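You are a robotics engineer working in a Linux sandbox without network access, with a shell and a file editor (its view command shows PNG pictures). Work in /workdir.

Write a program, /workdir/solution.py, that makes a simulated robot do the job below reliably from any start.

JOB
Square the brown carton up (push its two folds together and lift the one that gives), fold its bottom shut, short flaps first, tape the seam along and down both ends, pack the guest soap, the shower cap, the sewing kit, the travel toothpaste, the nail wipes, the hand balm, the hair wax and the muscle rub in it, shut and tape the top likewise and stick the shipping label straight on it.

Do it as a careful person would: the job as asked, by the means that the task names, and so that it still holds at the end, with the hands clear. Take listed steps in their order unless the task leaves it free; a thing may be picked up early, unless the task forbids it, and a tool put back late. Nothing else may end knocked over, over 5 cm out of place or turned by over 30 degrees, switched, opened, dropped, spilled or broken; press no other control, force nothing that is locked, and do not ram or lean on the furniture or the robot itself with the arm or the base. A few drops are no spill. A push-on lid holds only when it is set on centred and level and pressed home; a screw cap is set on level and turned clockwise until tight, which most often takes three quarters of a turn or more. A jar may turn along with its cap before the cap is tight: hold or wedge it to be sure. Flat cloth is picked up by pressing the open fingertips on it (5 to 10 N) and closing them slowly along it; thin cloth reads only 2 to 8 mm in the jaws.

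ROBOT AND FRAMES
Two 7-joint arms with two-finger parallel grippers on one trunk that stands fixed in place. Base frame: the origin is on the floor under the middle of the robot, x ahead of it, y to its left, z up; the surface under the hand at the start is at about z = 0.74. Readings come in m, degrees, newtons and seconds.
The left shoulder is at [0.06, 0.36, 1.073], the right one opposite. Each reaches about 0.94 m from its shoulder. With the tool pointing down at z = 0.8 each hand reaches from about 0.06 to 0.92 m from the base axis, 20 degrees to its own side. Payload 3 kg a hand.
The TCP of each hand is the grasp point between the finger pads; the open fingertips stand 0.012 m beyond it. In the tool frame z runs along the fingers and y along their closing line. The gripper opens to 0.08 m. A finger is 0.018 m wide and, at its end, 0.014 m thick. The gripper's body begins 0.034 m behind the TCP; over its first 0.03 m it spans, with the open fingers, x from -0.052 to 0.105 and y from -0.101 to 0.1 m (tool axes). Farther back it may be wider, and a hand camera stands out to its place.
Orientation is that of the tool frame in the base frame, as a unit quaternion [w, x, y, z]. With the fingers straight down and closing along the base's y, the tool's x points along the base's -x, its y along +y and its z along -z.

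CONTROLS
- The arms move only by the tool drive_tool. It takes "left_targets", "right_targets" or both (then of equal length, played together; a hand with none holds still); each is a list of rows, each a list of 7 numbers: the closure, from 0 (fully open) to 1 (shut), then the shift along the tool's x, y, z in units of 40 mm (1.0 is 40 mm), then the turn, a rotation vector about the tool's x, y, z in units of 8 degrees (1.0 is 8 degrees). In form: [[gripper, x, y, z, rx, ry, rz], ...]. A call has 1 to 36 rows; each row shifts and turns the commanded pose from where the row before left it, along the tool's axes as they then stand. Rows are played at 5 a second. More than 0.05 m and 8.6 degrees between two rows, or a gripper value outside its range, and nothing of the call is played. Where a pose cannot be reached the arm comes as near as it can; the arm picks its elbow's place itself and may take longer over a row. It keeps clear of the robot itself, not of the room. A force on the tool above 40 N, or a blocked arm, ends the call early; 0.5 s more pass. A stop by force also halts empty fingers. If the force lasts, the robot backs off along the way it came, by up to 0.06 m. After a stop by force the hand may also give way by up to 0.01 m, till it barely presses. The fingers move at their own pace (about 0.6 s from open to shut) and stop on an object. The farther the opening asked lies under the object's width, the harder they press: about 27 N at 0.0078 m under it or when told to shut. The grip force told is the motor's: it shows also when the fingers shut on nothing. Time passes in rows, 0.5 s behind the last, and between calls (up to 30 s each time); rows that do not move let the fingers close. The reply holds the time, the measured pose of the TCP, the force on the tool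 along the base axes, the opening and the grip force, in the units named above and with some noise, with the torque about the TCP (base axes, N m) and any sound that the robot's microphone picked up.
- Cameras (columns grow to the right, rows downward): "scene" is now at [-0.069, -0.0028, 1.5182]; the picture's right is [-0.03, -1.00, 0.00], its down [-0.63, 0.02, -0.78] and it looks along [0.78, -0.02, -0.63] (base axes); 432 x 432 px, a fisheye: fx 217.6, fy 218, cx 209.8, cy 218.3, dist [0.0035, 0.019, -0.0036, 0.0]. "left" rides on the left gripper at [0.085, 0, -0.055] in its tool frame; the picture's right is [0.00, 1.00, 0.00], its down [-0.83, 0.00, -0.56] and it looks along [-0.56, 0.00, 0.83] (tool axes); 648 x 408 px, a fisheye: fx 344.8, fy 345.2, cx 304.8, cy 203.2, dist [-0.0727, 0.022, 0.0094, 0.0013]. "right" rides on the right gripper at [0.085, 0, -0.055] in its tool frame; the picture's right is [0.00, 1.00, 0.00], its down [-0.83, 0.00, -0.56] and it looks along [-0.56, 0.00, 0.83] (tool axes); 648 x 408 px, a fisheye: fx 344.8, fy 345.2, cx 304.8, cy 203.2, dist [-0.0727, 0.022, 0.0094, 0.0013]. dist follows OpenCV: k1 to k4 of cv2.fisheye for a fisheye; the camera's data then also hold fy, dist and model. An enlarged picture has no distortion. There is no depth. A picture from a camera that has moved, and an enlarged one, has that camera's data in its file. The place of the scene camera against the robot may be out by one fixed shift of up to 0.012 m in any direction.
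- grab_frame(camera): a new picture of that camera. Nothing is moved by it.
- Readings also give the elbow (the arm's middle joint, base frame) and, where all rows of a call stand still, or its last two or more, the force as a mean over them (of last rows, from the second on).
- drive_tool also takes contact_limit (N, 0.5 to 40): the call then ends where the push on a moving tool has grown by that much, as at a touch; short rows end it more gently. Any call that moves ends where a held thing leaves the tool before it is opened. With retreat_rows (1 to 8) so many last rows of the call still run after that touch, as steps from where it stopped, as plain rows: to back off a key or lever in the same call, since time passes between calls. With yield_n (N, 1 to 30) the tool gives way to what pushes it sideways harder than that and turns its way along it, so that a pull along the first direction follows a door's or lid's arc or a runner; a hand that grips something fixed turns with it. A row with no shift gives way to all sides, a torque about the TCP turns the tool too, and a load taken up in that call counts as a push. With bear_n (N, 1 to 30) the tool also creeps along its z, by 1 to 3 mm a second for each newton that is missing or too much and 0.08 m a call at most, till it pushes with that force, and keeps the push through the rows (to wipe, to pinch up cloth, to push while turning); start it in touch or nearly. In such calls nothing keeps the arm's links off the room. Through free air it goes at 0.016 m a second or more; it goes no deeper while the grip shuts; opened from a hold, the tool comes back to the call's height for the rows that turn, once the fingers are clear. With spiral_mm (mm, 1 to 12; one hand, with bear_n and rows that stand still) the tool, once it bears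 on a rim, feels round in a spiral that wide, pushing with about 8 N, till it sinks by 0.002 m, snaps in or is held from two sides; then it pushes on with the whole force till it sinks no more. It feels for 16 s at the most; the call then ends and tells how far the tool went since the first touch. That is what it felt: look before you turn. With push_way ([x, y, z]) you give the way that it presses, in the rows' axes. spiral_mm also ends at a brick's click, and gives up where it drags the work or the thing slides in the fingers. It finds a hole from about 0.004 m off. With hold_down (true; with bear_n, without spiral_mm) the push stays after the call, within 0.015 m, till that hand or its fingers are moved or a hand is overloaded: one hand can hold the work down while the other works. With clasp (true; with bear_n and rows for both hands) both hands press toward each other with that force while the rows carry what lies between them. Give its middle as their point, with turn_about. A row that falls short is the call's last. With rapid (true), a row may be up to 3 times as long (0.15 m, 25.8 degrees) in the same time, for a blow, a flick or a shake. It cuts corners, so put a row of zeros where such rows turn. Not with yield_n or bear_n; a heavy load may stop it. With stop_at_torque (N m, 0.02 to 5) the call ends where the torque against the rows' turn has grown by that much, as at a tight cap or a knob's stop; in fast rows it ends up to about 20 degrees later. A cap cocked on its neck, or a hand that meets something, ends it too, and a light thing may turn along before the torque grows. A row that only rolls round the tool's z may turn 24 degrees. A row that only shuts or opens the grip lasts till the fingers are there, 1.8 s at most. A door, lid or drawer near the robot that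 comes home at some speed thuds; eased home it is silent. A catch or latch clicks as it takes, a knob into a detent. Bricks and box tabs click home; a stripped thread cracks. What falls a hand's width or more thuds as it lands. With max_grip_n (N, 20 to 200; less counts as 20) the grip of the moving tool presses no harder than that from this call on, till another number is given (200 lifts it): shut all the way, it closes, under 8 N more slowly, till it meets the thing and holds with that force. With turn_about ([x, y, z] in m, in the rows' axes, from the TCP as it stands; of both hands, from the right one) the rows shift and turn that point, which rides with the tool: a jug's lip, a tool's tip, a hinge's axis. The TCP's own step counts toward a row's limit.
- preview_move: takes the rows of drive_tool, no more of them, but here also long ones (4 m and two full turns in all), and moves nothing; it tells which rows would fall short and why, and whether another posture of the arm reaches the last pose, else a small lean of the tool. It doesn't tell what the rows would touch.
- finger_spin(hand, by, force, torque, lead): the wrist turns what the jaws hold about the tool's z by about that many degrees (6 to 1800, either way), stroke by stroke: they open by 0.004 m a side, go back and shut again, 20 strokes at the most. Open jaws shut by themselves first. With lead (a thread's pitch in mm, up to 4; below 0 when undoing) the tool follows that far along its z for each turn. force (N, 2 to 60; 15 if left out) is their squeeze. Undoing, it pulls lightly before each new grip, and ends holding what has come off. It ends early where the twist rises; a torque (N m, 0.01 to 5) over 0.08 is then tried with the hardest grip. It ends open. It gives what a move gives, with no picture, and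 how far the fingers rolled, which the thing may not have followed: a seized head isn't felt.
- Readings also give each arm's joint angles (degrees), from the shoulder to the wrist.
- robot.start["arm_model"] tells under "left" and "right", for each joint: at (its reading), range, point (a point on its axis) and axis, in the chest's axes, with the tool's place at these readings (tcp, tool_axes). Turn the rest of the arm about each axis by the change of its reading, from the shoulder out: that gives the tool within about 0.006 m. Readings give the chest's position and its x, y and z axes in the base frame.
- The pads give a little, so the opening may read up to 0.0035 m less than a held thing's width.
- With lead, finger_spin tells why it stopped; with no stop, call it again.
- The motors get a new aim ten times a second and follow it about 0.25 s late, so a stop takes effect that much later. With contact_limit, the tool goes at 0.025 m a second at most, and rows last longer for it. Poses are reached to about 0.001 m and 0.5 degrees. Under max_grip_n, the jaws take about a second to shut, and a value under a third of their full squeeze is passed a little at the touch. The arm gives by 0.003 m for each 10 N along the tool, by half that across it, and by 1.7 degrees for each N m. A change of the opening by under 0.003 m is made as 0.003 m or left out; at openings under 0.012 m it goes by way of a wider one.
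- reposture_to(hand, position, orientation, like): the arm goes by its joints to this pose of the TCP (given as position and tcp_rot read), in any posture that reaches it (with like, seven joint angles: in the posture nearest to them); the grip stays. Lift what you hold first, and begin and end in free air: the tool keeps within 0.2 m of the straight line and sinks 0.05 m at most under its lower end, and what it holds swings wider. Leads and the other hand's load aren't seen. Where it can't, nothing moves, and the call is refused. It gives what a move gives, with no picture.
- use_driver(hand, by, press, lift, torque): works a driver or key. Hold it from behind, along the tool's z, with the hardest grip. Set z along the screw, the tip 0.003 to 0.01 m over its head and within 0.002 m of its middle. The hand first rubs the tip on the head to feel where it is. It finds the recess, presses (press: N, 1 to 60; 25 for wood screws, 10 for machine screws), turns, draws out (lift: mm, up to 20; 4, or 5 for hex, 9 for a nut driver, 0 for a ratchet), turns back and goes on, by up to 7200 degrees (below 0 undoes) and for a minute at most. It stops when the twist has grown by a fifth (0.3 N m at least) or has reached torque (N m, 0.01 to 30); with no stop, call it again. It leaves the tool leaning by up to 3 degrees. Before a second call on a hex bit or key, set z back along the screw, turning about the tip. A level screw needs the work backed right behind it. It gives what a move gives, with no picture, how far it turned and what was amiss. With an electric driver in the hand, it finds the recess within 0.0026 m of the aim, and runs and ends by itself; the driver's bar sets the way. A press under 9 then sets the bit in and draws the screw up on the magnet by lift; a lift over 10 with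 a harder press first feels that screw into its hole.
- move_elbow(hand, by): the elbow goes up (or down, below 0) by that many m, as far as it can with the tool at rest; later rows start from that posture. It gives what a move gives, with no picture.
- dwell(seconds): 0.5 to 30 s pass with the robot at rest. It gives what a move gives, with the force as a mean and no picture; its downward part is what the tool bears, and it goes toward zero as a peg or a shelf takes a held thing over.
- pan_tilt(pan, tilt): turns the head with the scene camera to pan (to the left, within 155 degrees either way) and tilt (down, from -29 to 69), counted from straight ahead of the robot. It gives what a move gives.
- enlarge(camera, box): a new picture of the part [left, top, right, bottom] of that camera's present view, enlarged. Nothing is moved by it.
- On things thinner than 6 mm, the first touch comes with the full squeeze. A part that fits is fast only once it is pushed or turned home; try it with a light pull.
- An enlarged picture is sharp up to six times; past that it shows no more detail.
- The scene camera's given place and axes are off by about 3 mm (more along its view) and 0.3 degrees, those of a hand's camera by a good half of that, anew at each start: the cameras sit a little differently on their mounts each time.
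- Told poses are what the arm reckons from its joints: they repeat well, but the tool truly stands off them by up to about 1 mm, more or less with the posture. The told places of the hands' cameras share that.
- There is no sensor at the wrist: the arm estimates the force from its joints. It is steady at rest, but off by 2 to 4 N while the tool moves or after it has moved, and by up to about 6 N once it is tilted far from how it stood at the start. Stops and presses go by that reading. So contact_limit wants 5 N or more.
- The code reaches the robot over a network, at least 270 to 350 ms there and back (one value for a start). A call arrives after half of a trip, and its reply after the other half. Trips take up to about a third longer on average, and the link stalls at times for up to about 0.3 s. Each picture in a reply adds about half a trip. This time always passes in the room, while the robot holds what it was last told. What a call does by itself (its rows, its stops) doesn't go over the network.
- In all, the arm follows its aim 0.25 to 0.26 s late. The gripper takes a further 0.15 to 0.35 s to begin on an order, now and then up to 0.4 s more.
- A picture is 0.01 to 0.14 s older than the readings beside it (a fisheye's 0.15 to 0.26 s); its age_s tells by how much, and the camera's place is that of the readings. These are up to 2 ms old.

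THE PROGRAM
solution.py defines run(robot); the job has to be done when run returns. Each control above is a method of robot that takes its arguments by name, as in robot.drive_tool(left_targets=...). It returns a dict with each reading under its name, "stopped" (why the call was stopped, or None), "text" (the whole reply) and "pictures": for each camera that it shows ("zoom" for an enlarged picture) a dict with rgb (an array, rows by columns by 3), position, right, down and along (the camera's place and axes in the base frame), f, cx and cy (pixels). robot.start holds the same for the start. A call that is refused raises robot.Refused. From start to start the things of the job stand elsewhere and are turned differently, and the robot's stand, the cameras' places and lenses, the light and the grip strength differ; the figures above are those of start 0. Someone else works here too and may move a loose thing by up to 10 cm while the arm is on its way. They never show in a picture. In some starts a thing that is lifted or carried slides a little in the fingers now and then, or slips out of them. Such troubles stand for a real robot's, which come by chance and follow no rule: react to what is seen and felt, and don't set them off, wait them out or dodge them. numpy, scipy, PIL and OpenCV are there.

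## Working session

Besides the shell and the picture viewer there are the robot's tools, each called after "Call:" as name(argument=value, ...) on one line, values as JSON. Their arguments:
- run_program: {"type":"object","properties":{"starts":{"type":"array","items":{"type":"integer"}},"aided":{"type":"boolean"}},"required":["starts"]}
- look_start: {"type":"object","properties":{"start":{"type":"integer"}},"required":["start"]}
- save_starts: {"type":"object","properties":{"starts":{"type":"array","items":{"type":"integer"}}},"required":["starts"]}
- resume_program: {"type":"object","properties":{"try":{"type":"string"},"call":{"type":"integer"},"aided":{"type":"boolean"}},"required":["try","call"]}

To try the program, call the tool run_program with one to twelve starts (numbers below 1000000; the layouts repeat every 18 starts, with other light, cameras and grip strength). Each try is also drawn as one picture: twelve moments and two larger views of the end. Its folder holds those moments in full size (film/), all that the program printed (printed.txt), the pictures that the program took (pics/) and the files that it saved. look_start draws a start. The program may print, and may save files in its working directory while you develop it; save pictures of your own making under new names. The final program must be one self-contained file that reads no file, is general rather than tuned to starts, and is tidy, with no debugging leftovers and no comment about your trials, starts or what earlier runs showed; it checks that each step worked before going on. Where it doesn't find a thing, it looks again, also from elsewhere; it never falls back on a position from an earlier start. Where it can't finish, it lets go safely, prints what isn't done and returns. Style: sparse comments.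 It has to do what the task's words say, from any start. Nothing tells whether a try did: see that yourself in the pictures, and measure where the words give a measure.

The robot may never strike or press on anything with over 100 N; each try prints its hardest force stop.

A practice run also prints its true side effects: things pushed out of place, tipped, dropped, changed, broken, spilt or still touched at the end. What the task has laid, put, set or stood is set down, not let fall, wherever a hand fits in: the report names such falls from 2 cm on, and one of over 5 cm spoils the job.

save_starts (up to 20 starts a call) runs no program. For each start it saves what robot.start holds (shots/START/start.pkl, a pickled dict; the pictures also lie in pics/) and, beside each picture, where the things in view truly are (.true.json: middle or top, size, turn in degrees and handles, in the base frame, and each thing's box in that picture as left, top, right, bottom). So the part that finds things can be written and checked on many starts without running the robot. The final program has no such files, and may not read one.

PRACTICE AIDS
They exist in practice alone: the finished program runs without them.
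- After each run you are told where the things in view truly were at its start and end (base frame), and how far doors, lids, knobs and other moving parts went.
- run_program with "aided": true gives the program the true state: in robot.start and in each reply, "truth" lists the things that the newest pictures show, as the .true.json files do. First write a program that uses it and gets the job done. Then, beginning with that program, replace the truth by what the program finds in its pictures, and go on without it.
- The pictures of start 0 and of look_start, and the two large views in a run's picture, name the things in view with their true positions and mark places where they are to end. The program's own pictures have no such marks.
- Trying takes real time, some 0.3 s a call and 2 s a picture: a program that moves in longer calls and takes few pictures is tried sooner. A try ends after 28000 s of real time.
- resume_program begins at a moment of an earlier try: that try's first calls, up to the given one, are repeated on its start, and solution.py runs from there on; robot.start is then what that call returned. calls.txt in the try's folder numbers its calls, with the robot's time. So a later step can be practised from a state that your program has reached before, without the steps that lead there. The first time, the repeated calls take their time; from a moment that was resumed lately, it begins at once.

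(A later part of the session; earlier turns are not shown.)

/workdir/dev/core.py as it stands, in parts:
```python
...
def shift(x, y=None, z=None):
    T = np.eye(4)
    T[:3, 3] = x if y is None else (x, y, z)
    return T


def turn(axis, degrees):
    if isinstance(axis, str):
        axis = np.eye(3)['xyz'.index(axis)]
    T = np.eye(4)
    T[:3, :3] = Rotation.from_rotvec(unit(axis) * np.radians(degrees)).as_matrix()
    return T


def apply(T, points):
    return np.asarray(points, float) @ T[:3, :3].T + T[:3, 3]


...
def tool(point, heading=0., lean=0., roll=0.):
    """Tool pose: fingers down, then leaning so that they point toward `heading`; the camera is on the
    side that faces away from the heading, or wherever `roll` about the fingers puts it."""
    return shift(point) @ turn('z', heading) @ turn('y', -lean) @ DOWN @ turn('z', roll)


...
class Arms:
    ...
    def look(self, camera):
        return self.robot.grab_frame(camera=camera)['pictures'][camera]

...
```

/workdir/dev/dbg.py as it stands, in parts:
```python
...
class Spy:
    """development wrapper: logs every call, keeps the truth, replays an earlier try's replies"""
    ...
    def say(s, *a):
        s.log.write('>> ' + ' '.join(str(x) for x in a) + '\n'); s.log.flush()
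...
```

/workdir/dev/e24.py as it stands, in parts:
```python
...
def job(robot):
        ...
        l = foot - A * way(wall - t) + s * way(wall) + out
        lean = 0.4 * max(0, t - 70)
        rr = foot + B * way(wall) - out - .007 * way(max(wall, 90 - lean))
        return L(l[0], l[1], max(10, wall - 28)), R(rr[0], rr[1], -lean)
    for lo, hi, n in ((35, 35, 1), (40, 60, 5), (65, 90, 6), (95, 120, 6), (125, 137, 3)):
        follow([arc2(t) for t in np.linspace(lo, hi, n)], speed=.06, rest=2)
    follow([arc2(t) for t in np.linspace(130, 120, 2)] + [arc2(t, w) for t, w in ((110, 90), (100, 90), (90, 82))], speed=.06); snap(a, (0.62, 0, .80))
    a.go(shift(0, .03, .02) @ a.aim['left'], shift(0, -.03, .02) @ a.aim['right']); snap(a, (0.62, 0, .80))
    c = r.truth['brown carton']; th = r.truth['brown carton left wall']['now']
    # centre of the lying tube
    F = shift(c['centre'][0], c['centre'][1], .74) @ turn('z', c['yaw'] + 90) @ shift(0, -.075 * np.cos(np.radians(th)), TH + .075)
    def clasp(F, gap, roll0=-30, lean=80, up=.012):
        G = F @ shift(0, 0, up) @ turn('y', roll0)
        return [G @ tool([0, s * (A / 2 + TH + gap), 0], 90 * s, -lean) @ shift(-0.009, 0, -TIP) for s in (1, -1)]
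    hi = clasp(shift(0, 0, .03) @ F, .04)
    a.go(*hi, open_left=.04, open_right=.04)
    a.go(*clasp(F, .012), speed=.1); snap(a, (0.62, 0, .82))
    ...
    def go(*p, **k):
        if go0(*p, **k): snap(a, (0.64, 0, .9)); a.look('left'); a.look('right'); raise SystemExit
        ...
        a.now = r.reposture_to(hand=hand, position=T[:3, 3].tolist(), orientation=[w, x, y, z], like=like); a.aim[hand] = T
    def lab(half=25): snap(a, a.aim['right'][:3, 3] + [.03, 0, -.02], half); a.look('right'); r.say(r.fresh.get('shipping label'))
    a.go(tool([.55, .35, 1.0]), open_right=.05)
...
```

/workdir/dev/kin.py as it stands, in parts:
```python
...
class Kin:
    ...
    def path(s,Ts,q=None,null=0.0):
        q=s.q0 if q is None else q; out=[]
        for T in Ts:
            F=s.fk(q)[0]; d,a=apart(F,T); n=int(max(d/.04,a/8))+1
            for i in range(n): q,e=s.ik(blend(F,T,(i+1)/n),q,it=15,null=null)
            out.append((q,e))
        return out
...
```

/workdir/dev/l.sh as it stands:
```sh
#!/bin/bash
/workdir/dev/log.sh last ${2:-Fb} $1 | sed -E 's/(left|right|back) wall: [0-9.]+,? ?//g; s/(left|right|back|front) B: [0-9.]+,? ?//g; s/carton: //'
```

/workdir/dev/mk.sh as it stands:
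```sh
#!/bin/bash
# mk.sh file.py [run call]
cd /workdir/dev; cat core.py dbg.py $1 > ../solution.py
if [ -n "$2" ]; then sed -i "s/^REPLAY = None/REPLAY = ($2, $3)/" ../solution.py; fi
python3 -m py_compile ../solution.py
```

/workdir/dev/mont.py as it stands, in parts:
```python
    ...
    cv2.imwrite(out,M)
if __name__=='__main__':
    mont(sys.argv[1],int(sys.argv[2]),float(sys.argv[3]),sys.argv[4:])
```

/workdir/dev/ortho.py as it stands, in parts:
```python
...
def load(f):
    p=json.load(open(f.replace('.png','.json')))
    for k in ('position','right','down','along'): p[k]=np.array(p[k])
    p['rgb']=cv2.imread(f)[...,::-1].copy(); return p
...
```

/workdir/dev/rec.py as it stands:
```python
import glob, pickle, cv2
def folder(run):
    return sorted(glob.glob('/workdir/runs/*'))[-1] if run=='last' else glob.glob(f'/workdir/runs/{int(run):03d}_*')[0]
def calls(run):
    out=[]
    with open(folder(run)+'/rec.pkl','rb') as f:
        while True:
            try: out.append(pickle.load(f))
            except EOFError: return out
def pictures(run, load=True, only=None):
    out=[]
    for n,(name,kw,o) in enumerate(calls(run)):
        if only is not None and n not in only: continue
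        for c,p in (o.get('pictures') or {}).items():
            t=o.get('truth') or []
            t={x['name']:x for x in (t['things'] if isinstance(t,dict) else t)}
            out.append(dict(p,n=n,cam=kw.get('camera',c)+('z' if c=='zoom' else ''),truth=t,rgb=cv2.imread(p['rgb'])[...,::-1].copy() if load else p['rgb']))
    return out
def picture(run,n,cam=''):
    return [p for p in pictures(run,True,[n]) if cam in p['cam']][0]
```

View /tmp/a.png

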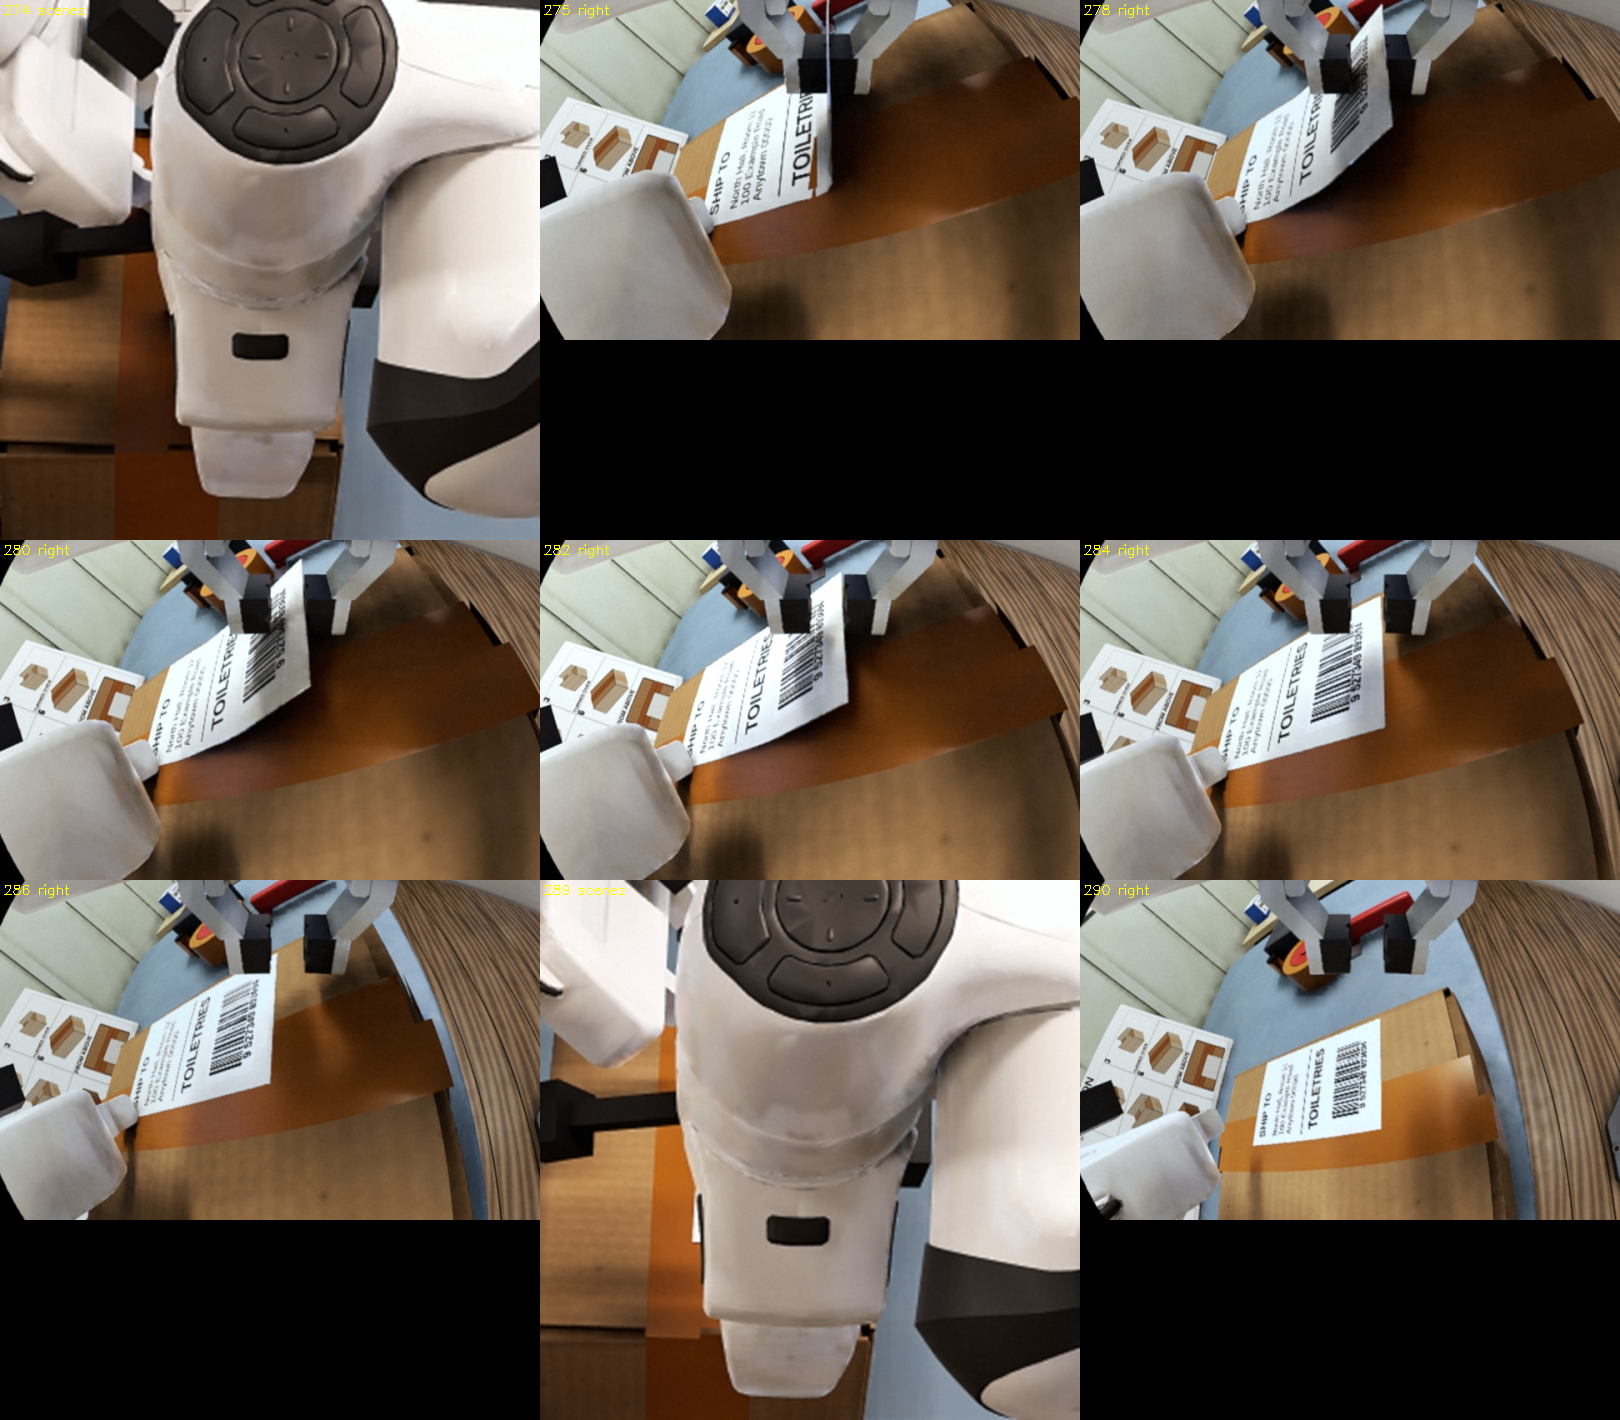

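```bash
cd /workdir
cd dev; cat > layouts.py <<'E'
import sys; sys.path.insert(0,'/workdir/dev')
from core import *
import json, glob, pickle
def truth(n):
    T={}
    for f in sorted(glob.glob(f'/workdir/shots/{n}/pics/*.true.json')):
        t=json.load(open(f)); t=t['things'] if isinstance(t,dict) else t
        T.update({x['name']:x for x in t})
    return T
if __name__=='__main__':
  ims=[]
  for n in range(18):
    T=truth(n); im=np.full((190,400,3),255,np.uint8); S=290
    px=lambda p: np.int32([(0.58-p[1])*S, (1.08-p[0])*S])
    def rect(c,yaw,x0,x1,y0,y1,col,fill=False):
        M=shift(c[0],c[1],0)@turn('z',yaw); P=np.array([px(apply(M,[x,y,0])) for x,y in((x0,y0),(x1,y0),(x1,y1),(x0,y1))])
        cv2.fillPoly(im,[P],col) if fill else cv2.polylines(im,[P],True,col)
    for y in np.arange(-.7,.6,.1): cv2.line(im,px((.45,y)),px((1.08,y)),(235,235,235) if abs(y)>.01 else (170,170,170))
    for x in np.arange(.5,1.05,.1): cv2.line(im,px((x,-.8)),px((x,.6)),(235,235,235))
    k=0
    for name,t in T.items():
        c=t.get('centre')
        if name=='brown carton': rect(c,t['yaw'],-.11,.26,-.126,.126,(60,120,180))
        elif 'carton' in name: continue
        elif 'gun' in name: rect(c,t['yaw'],-.153,-.02,-.028,-.007,(0,0,255),True); rect(c,t['yaw'],-.02,.153,-.0625,.0625,(0,0,255))
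        elif name=='shipping label': rect(c,t['yaw'],-.038,.038,-.057,.057,(0,0,0)); rect(c,t['yaw'],-.055,.055,-.022,.075,(90,90,90))
        elif 'size' in t and t['size'][0]<.09: s=t['size']; rect(c,t['yaw'],-s[0]/2,s[0]/2,-s[1]/2,s[1]/2,(0,150,0),True); k+=1
    cv2.putText(im,f'{n} ({k})',(3,14),0,.5,(0,0,0)); cv2.rectangle(im,(0,0),(399,189),(0,0,0)); ims.append(im)
  ims+=[ims[0]*0]*2
  cv2.imwrite('/tmp/a.png',np.vstack([np.hstack(ims[i:i+4]) for i in range(0,20,4)]))
E
python3 layouts.py
```

```text
(no output)
```

View /tmp/a.png

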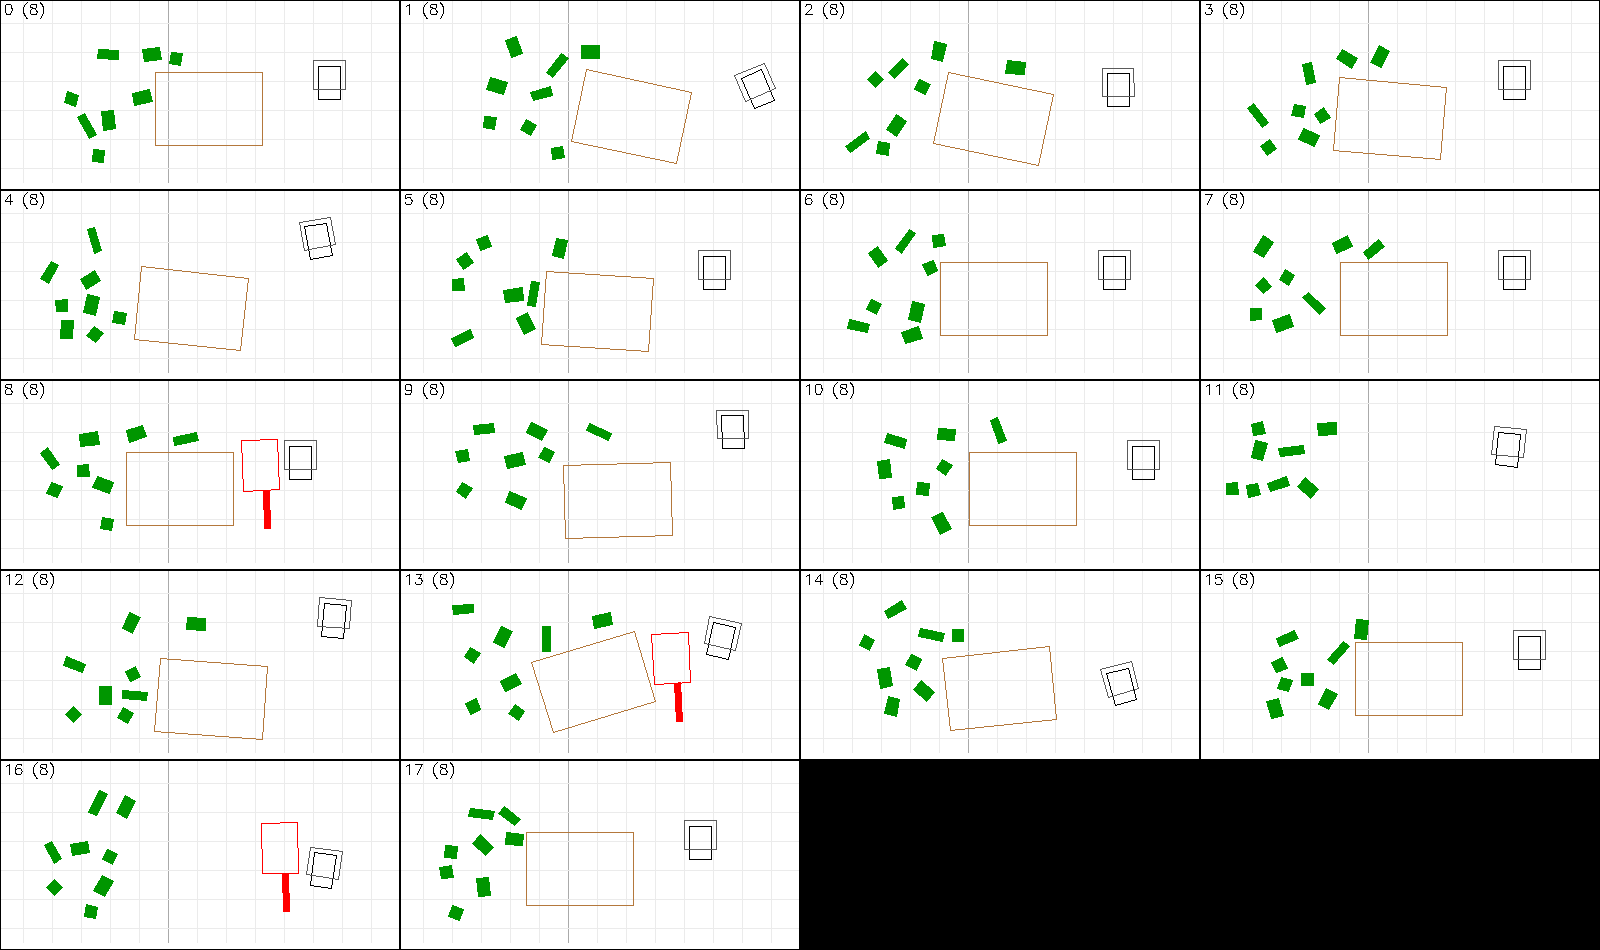

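```bash
cd /workdir/dev; cat > s1.py <<'E'
def run(robot):
    r = Spy(robot); a = Arms(r)
    V = lambda x, y: tool([x, y, 1.06], 0, -12)
    a.go(V(.62, .33), V(.64, -.18), open_left=0, open_right=0, speed=.24, rest=1); a.look('left'); a.look('right')
    a.go(V(.64, .08), V(.64, -.48), speed=.24, rest=1); a.look('left'); a.look('right'); a.look('scene')
    g = r.truth['red tape gun']; G = shift(g['centre'][0], g['centre'][1], .74) @ turn('z', g['yaw'])
    l = r.truth['shipping label']; L = shift(l['centre']) @ turn('z', l['yaw'] + 90)
    goods = sorted([t for k, t in r.truth.items() if 'size' in t and max(t['size']) < .09 and 'carton' not in k and np.hypot(t['centre'][0] - .06, t['centre'][1] - .36) < .78], key=lambda t: t['centre'][1])
    def hover(t): return tool([t['centre'][0], t['centre'][1], .85], (t['yaw'] + 90) % 180 - 90)
    a.go(hover(goods[0]), G @ tool([-.08, -.0175, .19]), open_left=.07, open_right=.05, speed=.24, rest=1); a.look('left'); a.look('right')
    a.go(hover(goods[-1]), L @ tool([-.04, 0, .15], 0, 10), speed=.24, rest=1); a.look('left'); a.look('right')
    r.say(r.truth.keys())
E
./mk.sh s1.py
```

```text
(no output)
```

Call:
run_program(starts=[18,19,20,21], aided=true)

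```text
start 18: the program ran to its end; ended at 17 s after 13 calls; force stops 0; side effects: none; picture: runs/047_start18/film.png
truly, at the start (base frame, m): brown carton middle [0.705, -0.065, 0.742], turned -90.0 degrees; guest soap middle [0.743, 0.089, 0.753], turned -78.0 degrees; brown carton inside top [0.66, -0.065, 0.818], turned -90.0 degrees; shower cap middle [0.892, 0.056, 0.752], turned -82.0 degrees; sewing kit middle [0.665, 0.206, 0.751], turned -175.0 degrees; travel toothpaste middle [0.646, 0.279, 0.753], turned -151.0 degrees; nail wipes middle [0.892, 0.207, 0.755], turned -92.0 degrees; hand balm middle [0.542, 0.24, 0.758], turned 175.0 degrees; hair wax middle [0.739, 0.333, 0.758], turned 73.0 degrees; muscle rub middle [0.878, -0.027, 0.758], turned 172.0 degrees; shipping label middle [0.795, -0.555, 0.815], turned -90.0 degrees; brown carton back bottom flap middle [0.616, -0.215, 0.751], turned to 0.0 degrees (shut 90.0, open 0.0); brown carton front bottom flap middle [0.616, -0.065, 0.742], turned to 0.0 degrees (shut 90.0, open 0.0); brown carton left bottom flap middle [0.62, -0.03, 0.748], turned to 0.0 degrees (shut 90.0, open 0.0); brown carton back wall middle [0.705, -0.215, 0.751], turned to 178.0 degrees (shut 90.0, open 0.0); brown carton left wall middle [0.705, -0.03, 0.748], turned to 2.0 degrees (shut 90.0, open 0.0)
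truly, at the end (base frame, m): guest soap middle [0.743, 0.089, 0.753], turned -78.0 degrees; brown carton inside top [0.66, -0.065, 0.818], turned -90.0 degrees; shower cap middle [0.892, 0.056, 0.752], turned -82.0 degrees; sewing kit middle [0.665, 0.206, 0.751], turned -175.0 degrees; travel toothpaste middle [0.646, 0.279, 0.753], turned -151.0 degrees; nail wipes middle [0.892, 0.207, 0.755], turned -92.0 degrees; hand balm middle [0.542, 0.24, 0.758], turned 175.0 degrees; hair wax middle [0.739, 0.333, 0.758], turned 73.0 degrees; muscle rub middle [0.878, -0.027, 0.758], turned 172.0 degrees; shipping label middle [0.795, -0.555, 0.815], turned -90.0 degrees; label feeder middle [0.821, -0.555, 0.777], turned -90.0 degrees; red tape gun middle [0.719, -0.421, 0.769], turned 2.0 degrees; brown carton right top flap middle [0.79, -0.25, 0.744], turned to -0.0 degrees (shut 90.0, open 0.0); brown carton left wall middle [0.705, -0.03, 0.748], turned to 2.0 degrees (shut 90.0, open 0.0); brown carton right wall middle [0.705, -0.25, 0.744], turned to 2.0 degrees (shut 90.0, open 0.0); brown carton left top flap middle [0.79, -0.03, 0.748], turned to 0.0 degrees (shut 90.0, open 0.0)
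truly, parts that move: brown carton back bottom flap turns from 90 (shut) to 0 (open) degrees: 0 at the start, 0 to 0 on the way, 0 at the end; brown carton front bottom flap turns from 90 (shut) to 0 (open) degrees: 0 at the start, 0 to 0 on the way, 0 at the end; brown carton left bottom flap turns from 90 (shut) to 0 (open) degrees: 0 at the start, 0 to 0 on the way, 0 at the end; brown carton back wall turns from 90 (shut) to 0 (open) degrees: 178 at the start, 178 to 178 on the way, 178 at the end; brown carton left wall turns from 90 (shut) to 0 (open) degrees: 2 at the start, 2 to 2 on the way, 2 at the end; brown carton back top flap turns from 90 (shut) to 0 (open) degrees: 0 at the start, 0 to 0 on the way, 0 at the end; brown carton left top flap turns from 90 (shut) to 0 (open) degrees: 0 at the start, 0 to 0 on the way, 0 at the end; brown carton front top flap turns from 90 (shut) to 0 (open) degrees: 0 at the start, 0 to 0 on the way, 0 at the end

start 19: the program ran to its end; ended at 14 s after 13 calls; force stops 0; side effects: none; picture: runs/047_start19/film.png
truly, at the start (base frame, m): brown carton middle [0.693, -0.145, 0.742], turned -102.0 degrees; guest soap middle [0.783, 0.245, 0.753], turned 73.0 degrees; brown carton inside top [0.649, -0.136, 0.818], turned -102.0 degrees; shower cap middle [0.918, 0.187, 0.752], turned 21.0 degrees; sewing kit middle [0.901, -0.077, 0.751], turned 90.0 degrees; travel toothpaste middle [0.854, 0.038, 0.753], turned -40.0 degrees; nail wipes middle [0.757, 0.091, 0.755], turned 106.0 degrees; hand balm middle [0.657, 0.27, 0.758], turned 173.0 degrees; hair wax middle [0.552, 0.036, 0.758], turned -171.0 degrees; muscle rub middle [0.639, 0.138, 0.758], turned 149.0 degrees; shipping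 label middle [0.772, -0.654, 0.815], turned -67.0 degrees; brown carton back bottom flap middle [0.576, -0.274, 0.751], turned to 0.0 degrees (shut 90.0, open 0.0); brown carton left bottom flap middle [0.617, -0.093, 0.748], turned to 0.0 degrees (shut 90.0, open 0.0); brown carton back wall middle [0.663, -0.292, 0.751], turned to 178.0 degrees (shut 90.0, open 0.0); brown carton front bottom flap middle [0.606, -0.127, 0.742], turned to 0.0 degrees (shut 90.0, open 0.0); brown carton left wall middle [0.7, -0.111, 0.748], turned to 2.0 degrees (shut 90.0, open 0.0)
truly, at the end (base frame, m): brown carton middle [0.693, -0.145, 0.742], turned -102.0 degrees; guest soap middle [0.783, 0.245, 0.753], turned 73.0 degrees; brown carton inside top [0.649, -0.136, 0.818], turned -102.0 degrees; shower cap middle [0.918, 0.187, 0.752], turned 21.0 degrees; sewing kit middle [0.901, -0.077, 0.751], turned 90.0 degrees; travel toothpaste middle [0.854, 0.038, 0.753], turned -40.0 degrees; nail wipes middle [0.757, 0.091, 0.755], turned 106.0 degrees; hand balm middle [0.657, 0.27, 0.758], turned 173.0 degrees; hair wax middle [0.552, 0.036, 0.758], turned -171.0 degrees; muscle rub middle [0.639, 0.138, 0.758], turned 149.0 degrees; shipping label middle [0.772, -0.654, 0.815], turned -67.0 degrees; label feeder middle [0.796, -0.643, 0.777], turned -67.0 degrees; red tape gun middle [0.795, -0.466, 0.769], turned 3.0 degrees; brown carton left bottom flap middle [0.617, -0.093, 0.748], turned to 0.0 degrees (shut 90.0, open 0.0); brown carton right top flap middle [0.739, -0.343, 0.744], turned to -0.0 degrees (shut 90.0, open 0.0); brown carton left wall middle [0.7, -0.111, 0.748], turned to 2.0 degrees (shut 90.0, open 0.0)
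truly, parts that move: brown carton back bottom flap turns from 90 (shut) to 0 (open) degrees: 0 at the start, 0 to 0 on the way, 0 at the end; brown carton left bottom flap turns from 90 (shut) to 0 (open) degrees: 0 at the start, 0 to 0 on the way, 0 at the end; brown carton back wall turns from 90 (shut) to 0 (open) degrees: 178 at the start, 178 to 178 on the way, 178 at the end; brown carton front bottom flap turns from 90 (shut) to 0 (open) degrees: 0 at the start, 0 to 0 on the way, 0 at the end; brown carton left wall turns from 90 (shut) to 0 (open) degrees: 2 at the start, 2 to 2 on the way, 2 at the end; brown carton right wall turns from 90 (shut) to 0 (open) degrees: 2 at the start, 2 to 2 on the way, 2 at the end; brown carton right top flap turns from 90 (shut) to 0 (open) degrees: -0 at the start, -0 to -0 on the way, -0 at the end

start 20: the program ran to its end; ended at 16 s after 13 calls; force stops 0; side effects: none; picture: runs/047_start20/film.png
truly, at the start (base frame, m): brown carton middle [0.685, -0.014, 0.742], turned -102.0 degrees; guest soap middle [0.647, 0.246, 0.753], turned -34.0 degrees; brown carton inside top [0.641, -0.005, 0.818], turned -102.0 degrees; shower cap middle [0.902, 0.102, 0.752], turned -12.0 degrees; sewing kit middle [0.846, -0.164, 0.751], turned -95.0 degrees; travel toothpaste middle [0.589, 0.381, 0.753], turned -54.0 degrees; nail wipes middle [0.843, 0.24, 0.755], turned 135.0 degrees; hand balm middle [0.568, 0.293, 0.758], turned -8.0 degrees; hair wax middle [0.806, 0.32, 0.758], turned -136.0 degrees; muscle rub middle [0.78, 0.158, 0.758], turned -116.0 degrees; shipping label middle [0.769, -0.518, 0.815], turned -89.0 degrees; brown carton back wall middle [0.654, -0.16, 0.751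], turned to 178.0 degrees (shut 90.0, open 0.0); brown carton back bottom flap middle [0.567, -0.142, 0.751], turned to 0.0 degrees (shut 90.0, open 0.0); brown carton back top flap middle [0.74, -0.179, 0.751], turned to 0.0 degrees (shut 90.0, open 0.0); brown carton front bottom flap middle [0.598, 0.005, 0.742], turned to 0.0 degrees (shut 90.0, open 0.0); brown carton left wall middle [0.692, 0.021, 0.748], turned to 2.0 degrees (shut 90.0, open 0.0)
truly, at the end (base frame, m): brown carton middle [0.685, -0.014, 0.742], turned -102.0 degrees; guest soap middle [0.647, 0.246, 0.753], turned -34.0 degrees; brown carton inside top [0.641, -0.005, 0.818], turned -102.0 degrees; shower cap middle [0.902, 0.102, 0.752], turned -12.0 degrees; sewing kit middle [0.846, -0.164, 0.751], turned -95.0 degrees; travel toothpaste middle [0.589, 0.381, 0.753], turned -54.0 degrees; nail wipes middle [0.843, 0.24, 0.755], turned 135.0 degrees; hand balm middle [0.568, 0.293, 0.758], turned -8.0 degrees; hair wax middle [0.806, 0.32, 0.758], turned -136.0 degrees; muscle rub middle [0.78, 0.158, 0.758], turned -116.0 degrees; shipping label middle [0.769, -0.518, 0.815], turned -89.0 degrees; label feeder middle [0.795, -0.518, 0.777], turned -89.0 degrees; red tape gun middle [0.732, -0.355, 0.769], turned -1.0 degrees; brown carton left bottom flap middle [0.609, 0.038, 0.748], turned to 0.0 degrees (shut 90.0, open 0.0); brown carton right top flap middle [0.729, -0.212, 0.744], turned to -0.0 degrees (shut 90.0, open 0.0); brown carton left wall middle [0.692, 0.021, 0.748], turned to 2.0 degrees (shut 90.0, open 0.0)
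truly, parts that move: brown carton back wall turns from 90 (shut) to 0 (open) degrees: 178 at the start, 178 to 178 on the way, 178 at the end; brown carton back bottom flap turns from 90 (shut) to 0 (open) degrees: 0 at the start, 0 to 0 on the way, 0 at the end; brown carton back top flap turns from 90 (shut) to 0 (open) degrees: 0 at the start, 0 to 0 on the way, 0 at the end; brown carton front bottom flap turns from 90 (shut) to 0 (open) degrees: 0 at the start, 0 to 0 on the way, 0 at the end; brown carton left wall turns from 90 (shut) to 0 (open) degrees: 2 at the start, 2 to 2 on the way, 2 at the end; brown carton left bottom flap turns from 90 (shut) to 0 (open) degrees: 0 at the start, 0 to 0 on the way, 0 at the end; brown carton left top flap turns from 90 (shut) to 0 (open) degrees: 0 at the start, 0 to 0 on the way, 0 at the end; brown carton front top flap turns from 90 (shut) to 0 (open) degrees: 0 at the start, 0 to 0 on the way, 0 at the end

start 21: the program ran to its end; ended at 15 s after 13 calls; force stops 0; side effects: none; picture: runs/047_start21/film.png
truly, at the start (base frame, m): brown carton middle [0.677, 0.0, 0.742], turned -95.0 degrees; guest soap middle [0.606, 0.204, 0.753], turned -115.0 degrees; brown carton inside top [0.632, 0.004, 0.818], turned -95.0 degrees; shower cap middle [0.878, 0.073, 0.752], turned 58.0 degrees; sewing kit middle [0.884, -0.041, 0.751], turned 152.0 degrees; travel toothpaste middle [0.682, 0.38, 0.753], turned 39.0 degrees; nail wipes middle [0.826, 0.204, 0.755], turned 12.0 degrees; hand balm middle [0.681, 0.159, 0.758], turned -55.0 degrees; hair wax middle [0.571, 0.343, 0.758], turned -143.0 degrees; muscle rub middle [0.697, 0.24, 0.758], turned -102.0 degrees; shipping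 label middle [0.795, -0.505, 0.815], turned -90.0 degrees; brown carton back bottom flap middle [0.574, -0.142, 0.751], turned to 0.0 degrees (shut 90.0, open 0.0); brown carton back wall middle [0.663, -0.15, 0.751], turned to 178.0 degrees (shut 90.0, open 0.0); brown carton front bottom flap middle [0.588, 0.008, 0.742], turned to 0.0 degrees (shut 90.0, open 0.0); brown carton left bottom flap middle [0.595, 0.042, 0.748], turned to 0.0 degrees (shut 90.0, open 0.0); brown carton left wall middle [0.68, 0.035, 0.748], turned to 2.0 degrees (shut 90.0, open 0.0)
truly, at the end (base frame, m): brown carton middle [0.677, 0.0, 0.742], turned -95.0 degrees; guest soap middle [0.606, 0.204, 0.753], turned -115.0 degrees; brown carton inside top [0.632, 0.004, 0.818], turned -95.0 degrees; shower cap middle [0.878, 0.073, 0.752], turned 58.0 degrees; sewing kit middle [0.884, -0.041, 0.751], turned 152.0 degrees; travel toothpaste middle [0.682, 0.38, 0.753], turned 39.0 degrees; nail wipes middle [0.826, 0.204, 0.755], turned 12.0 degrees; hand balm middle [0.681, 0.159, 0.758], turned -55.0 degrees; hair wax middle [0.571, 0.343, 0.758], turned -143.0 degrees; muscle rub middle [0.697, 0.24, 0.758], turned -102.0 degrees; shipping label middle [0.795, -0.505, 0.815], turned -90.0 degrees; label feeder middle [0.821, -0.505, 0.777], turned -90.0 degrees; red tape gun middle [0.719, -0.371, 0.769], turned 2.0 degrees; brown carton left wall middle [0.68, 0.035, 0.748], turned to 2.0 degrees (shut 90.0, open 0.0); brown carton left bottom flap middle [0.595, 0.042, 0.748], turned to 0.0 degrees (shut 90.0, open 0.0); brown carton left top flap middle [0.764, 0.027, 0.748], turned to 0.0 degrees (shut 90.0, open 0.0)
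truly, parts that move: brown carton back bottom flap turns from 90 (shut) to 0 (open) degrees: 0 at the start, 0 to 0 on the way, 0 at the end; brown carton back wall turns from 90 (shut) to 0 (open) degrees: 178 at the start, 178 to 178 on the way, 178 at the end; brown carton front bottom flap turns from 90 (shut) to 0 (open) degrees: 0 at the start, 0 to 0 on the way, 0 at the end; brown carton left bottom flap turns from 90 (shut) to 0 (open) degrees: 0 at the start, 0 to 0 on the way, 0 at the end; brown carton left wall turns from 90 (shut) to 0 (open) degrees: 2 at the start, 2 to 2 on the way, 2 at the end; brown carton back top flap turns from 90 (shut) to 0 (open) degrees: 0 at the start, 0 to 0 on the way, 0 at the end; brown carton left top flap turns from 90 (shut) to 0 (open) degrees: 0 at the start, 0 to 0 on the way, 0 at the end; brown carton front top flap turns from 90 (shut) to 0 (open) degrees: 0 at the start, 0 to 0 on the way, 0 at the end
```

```bash
ls /workdir/runs | tail -4; cd /workdir/dev; python3 show.py last 4 420
```

```text
047_start18
047_start19
047_start20
047_start21
12
```

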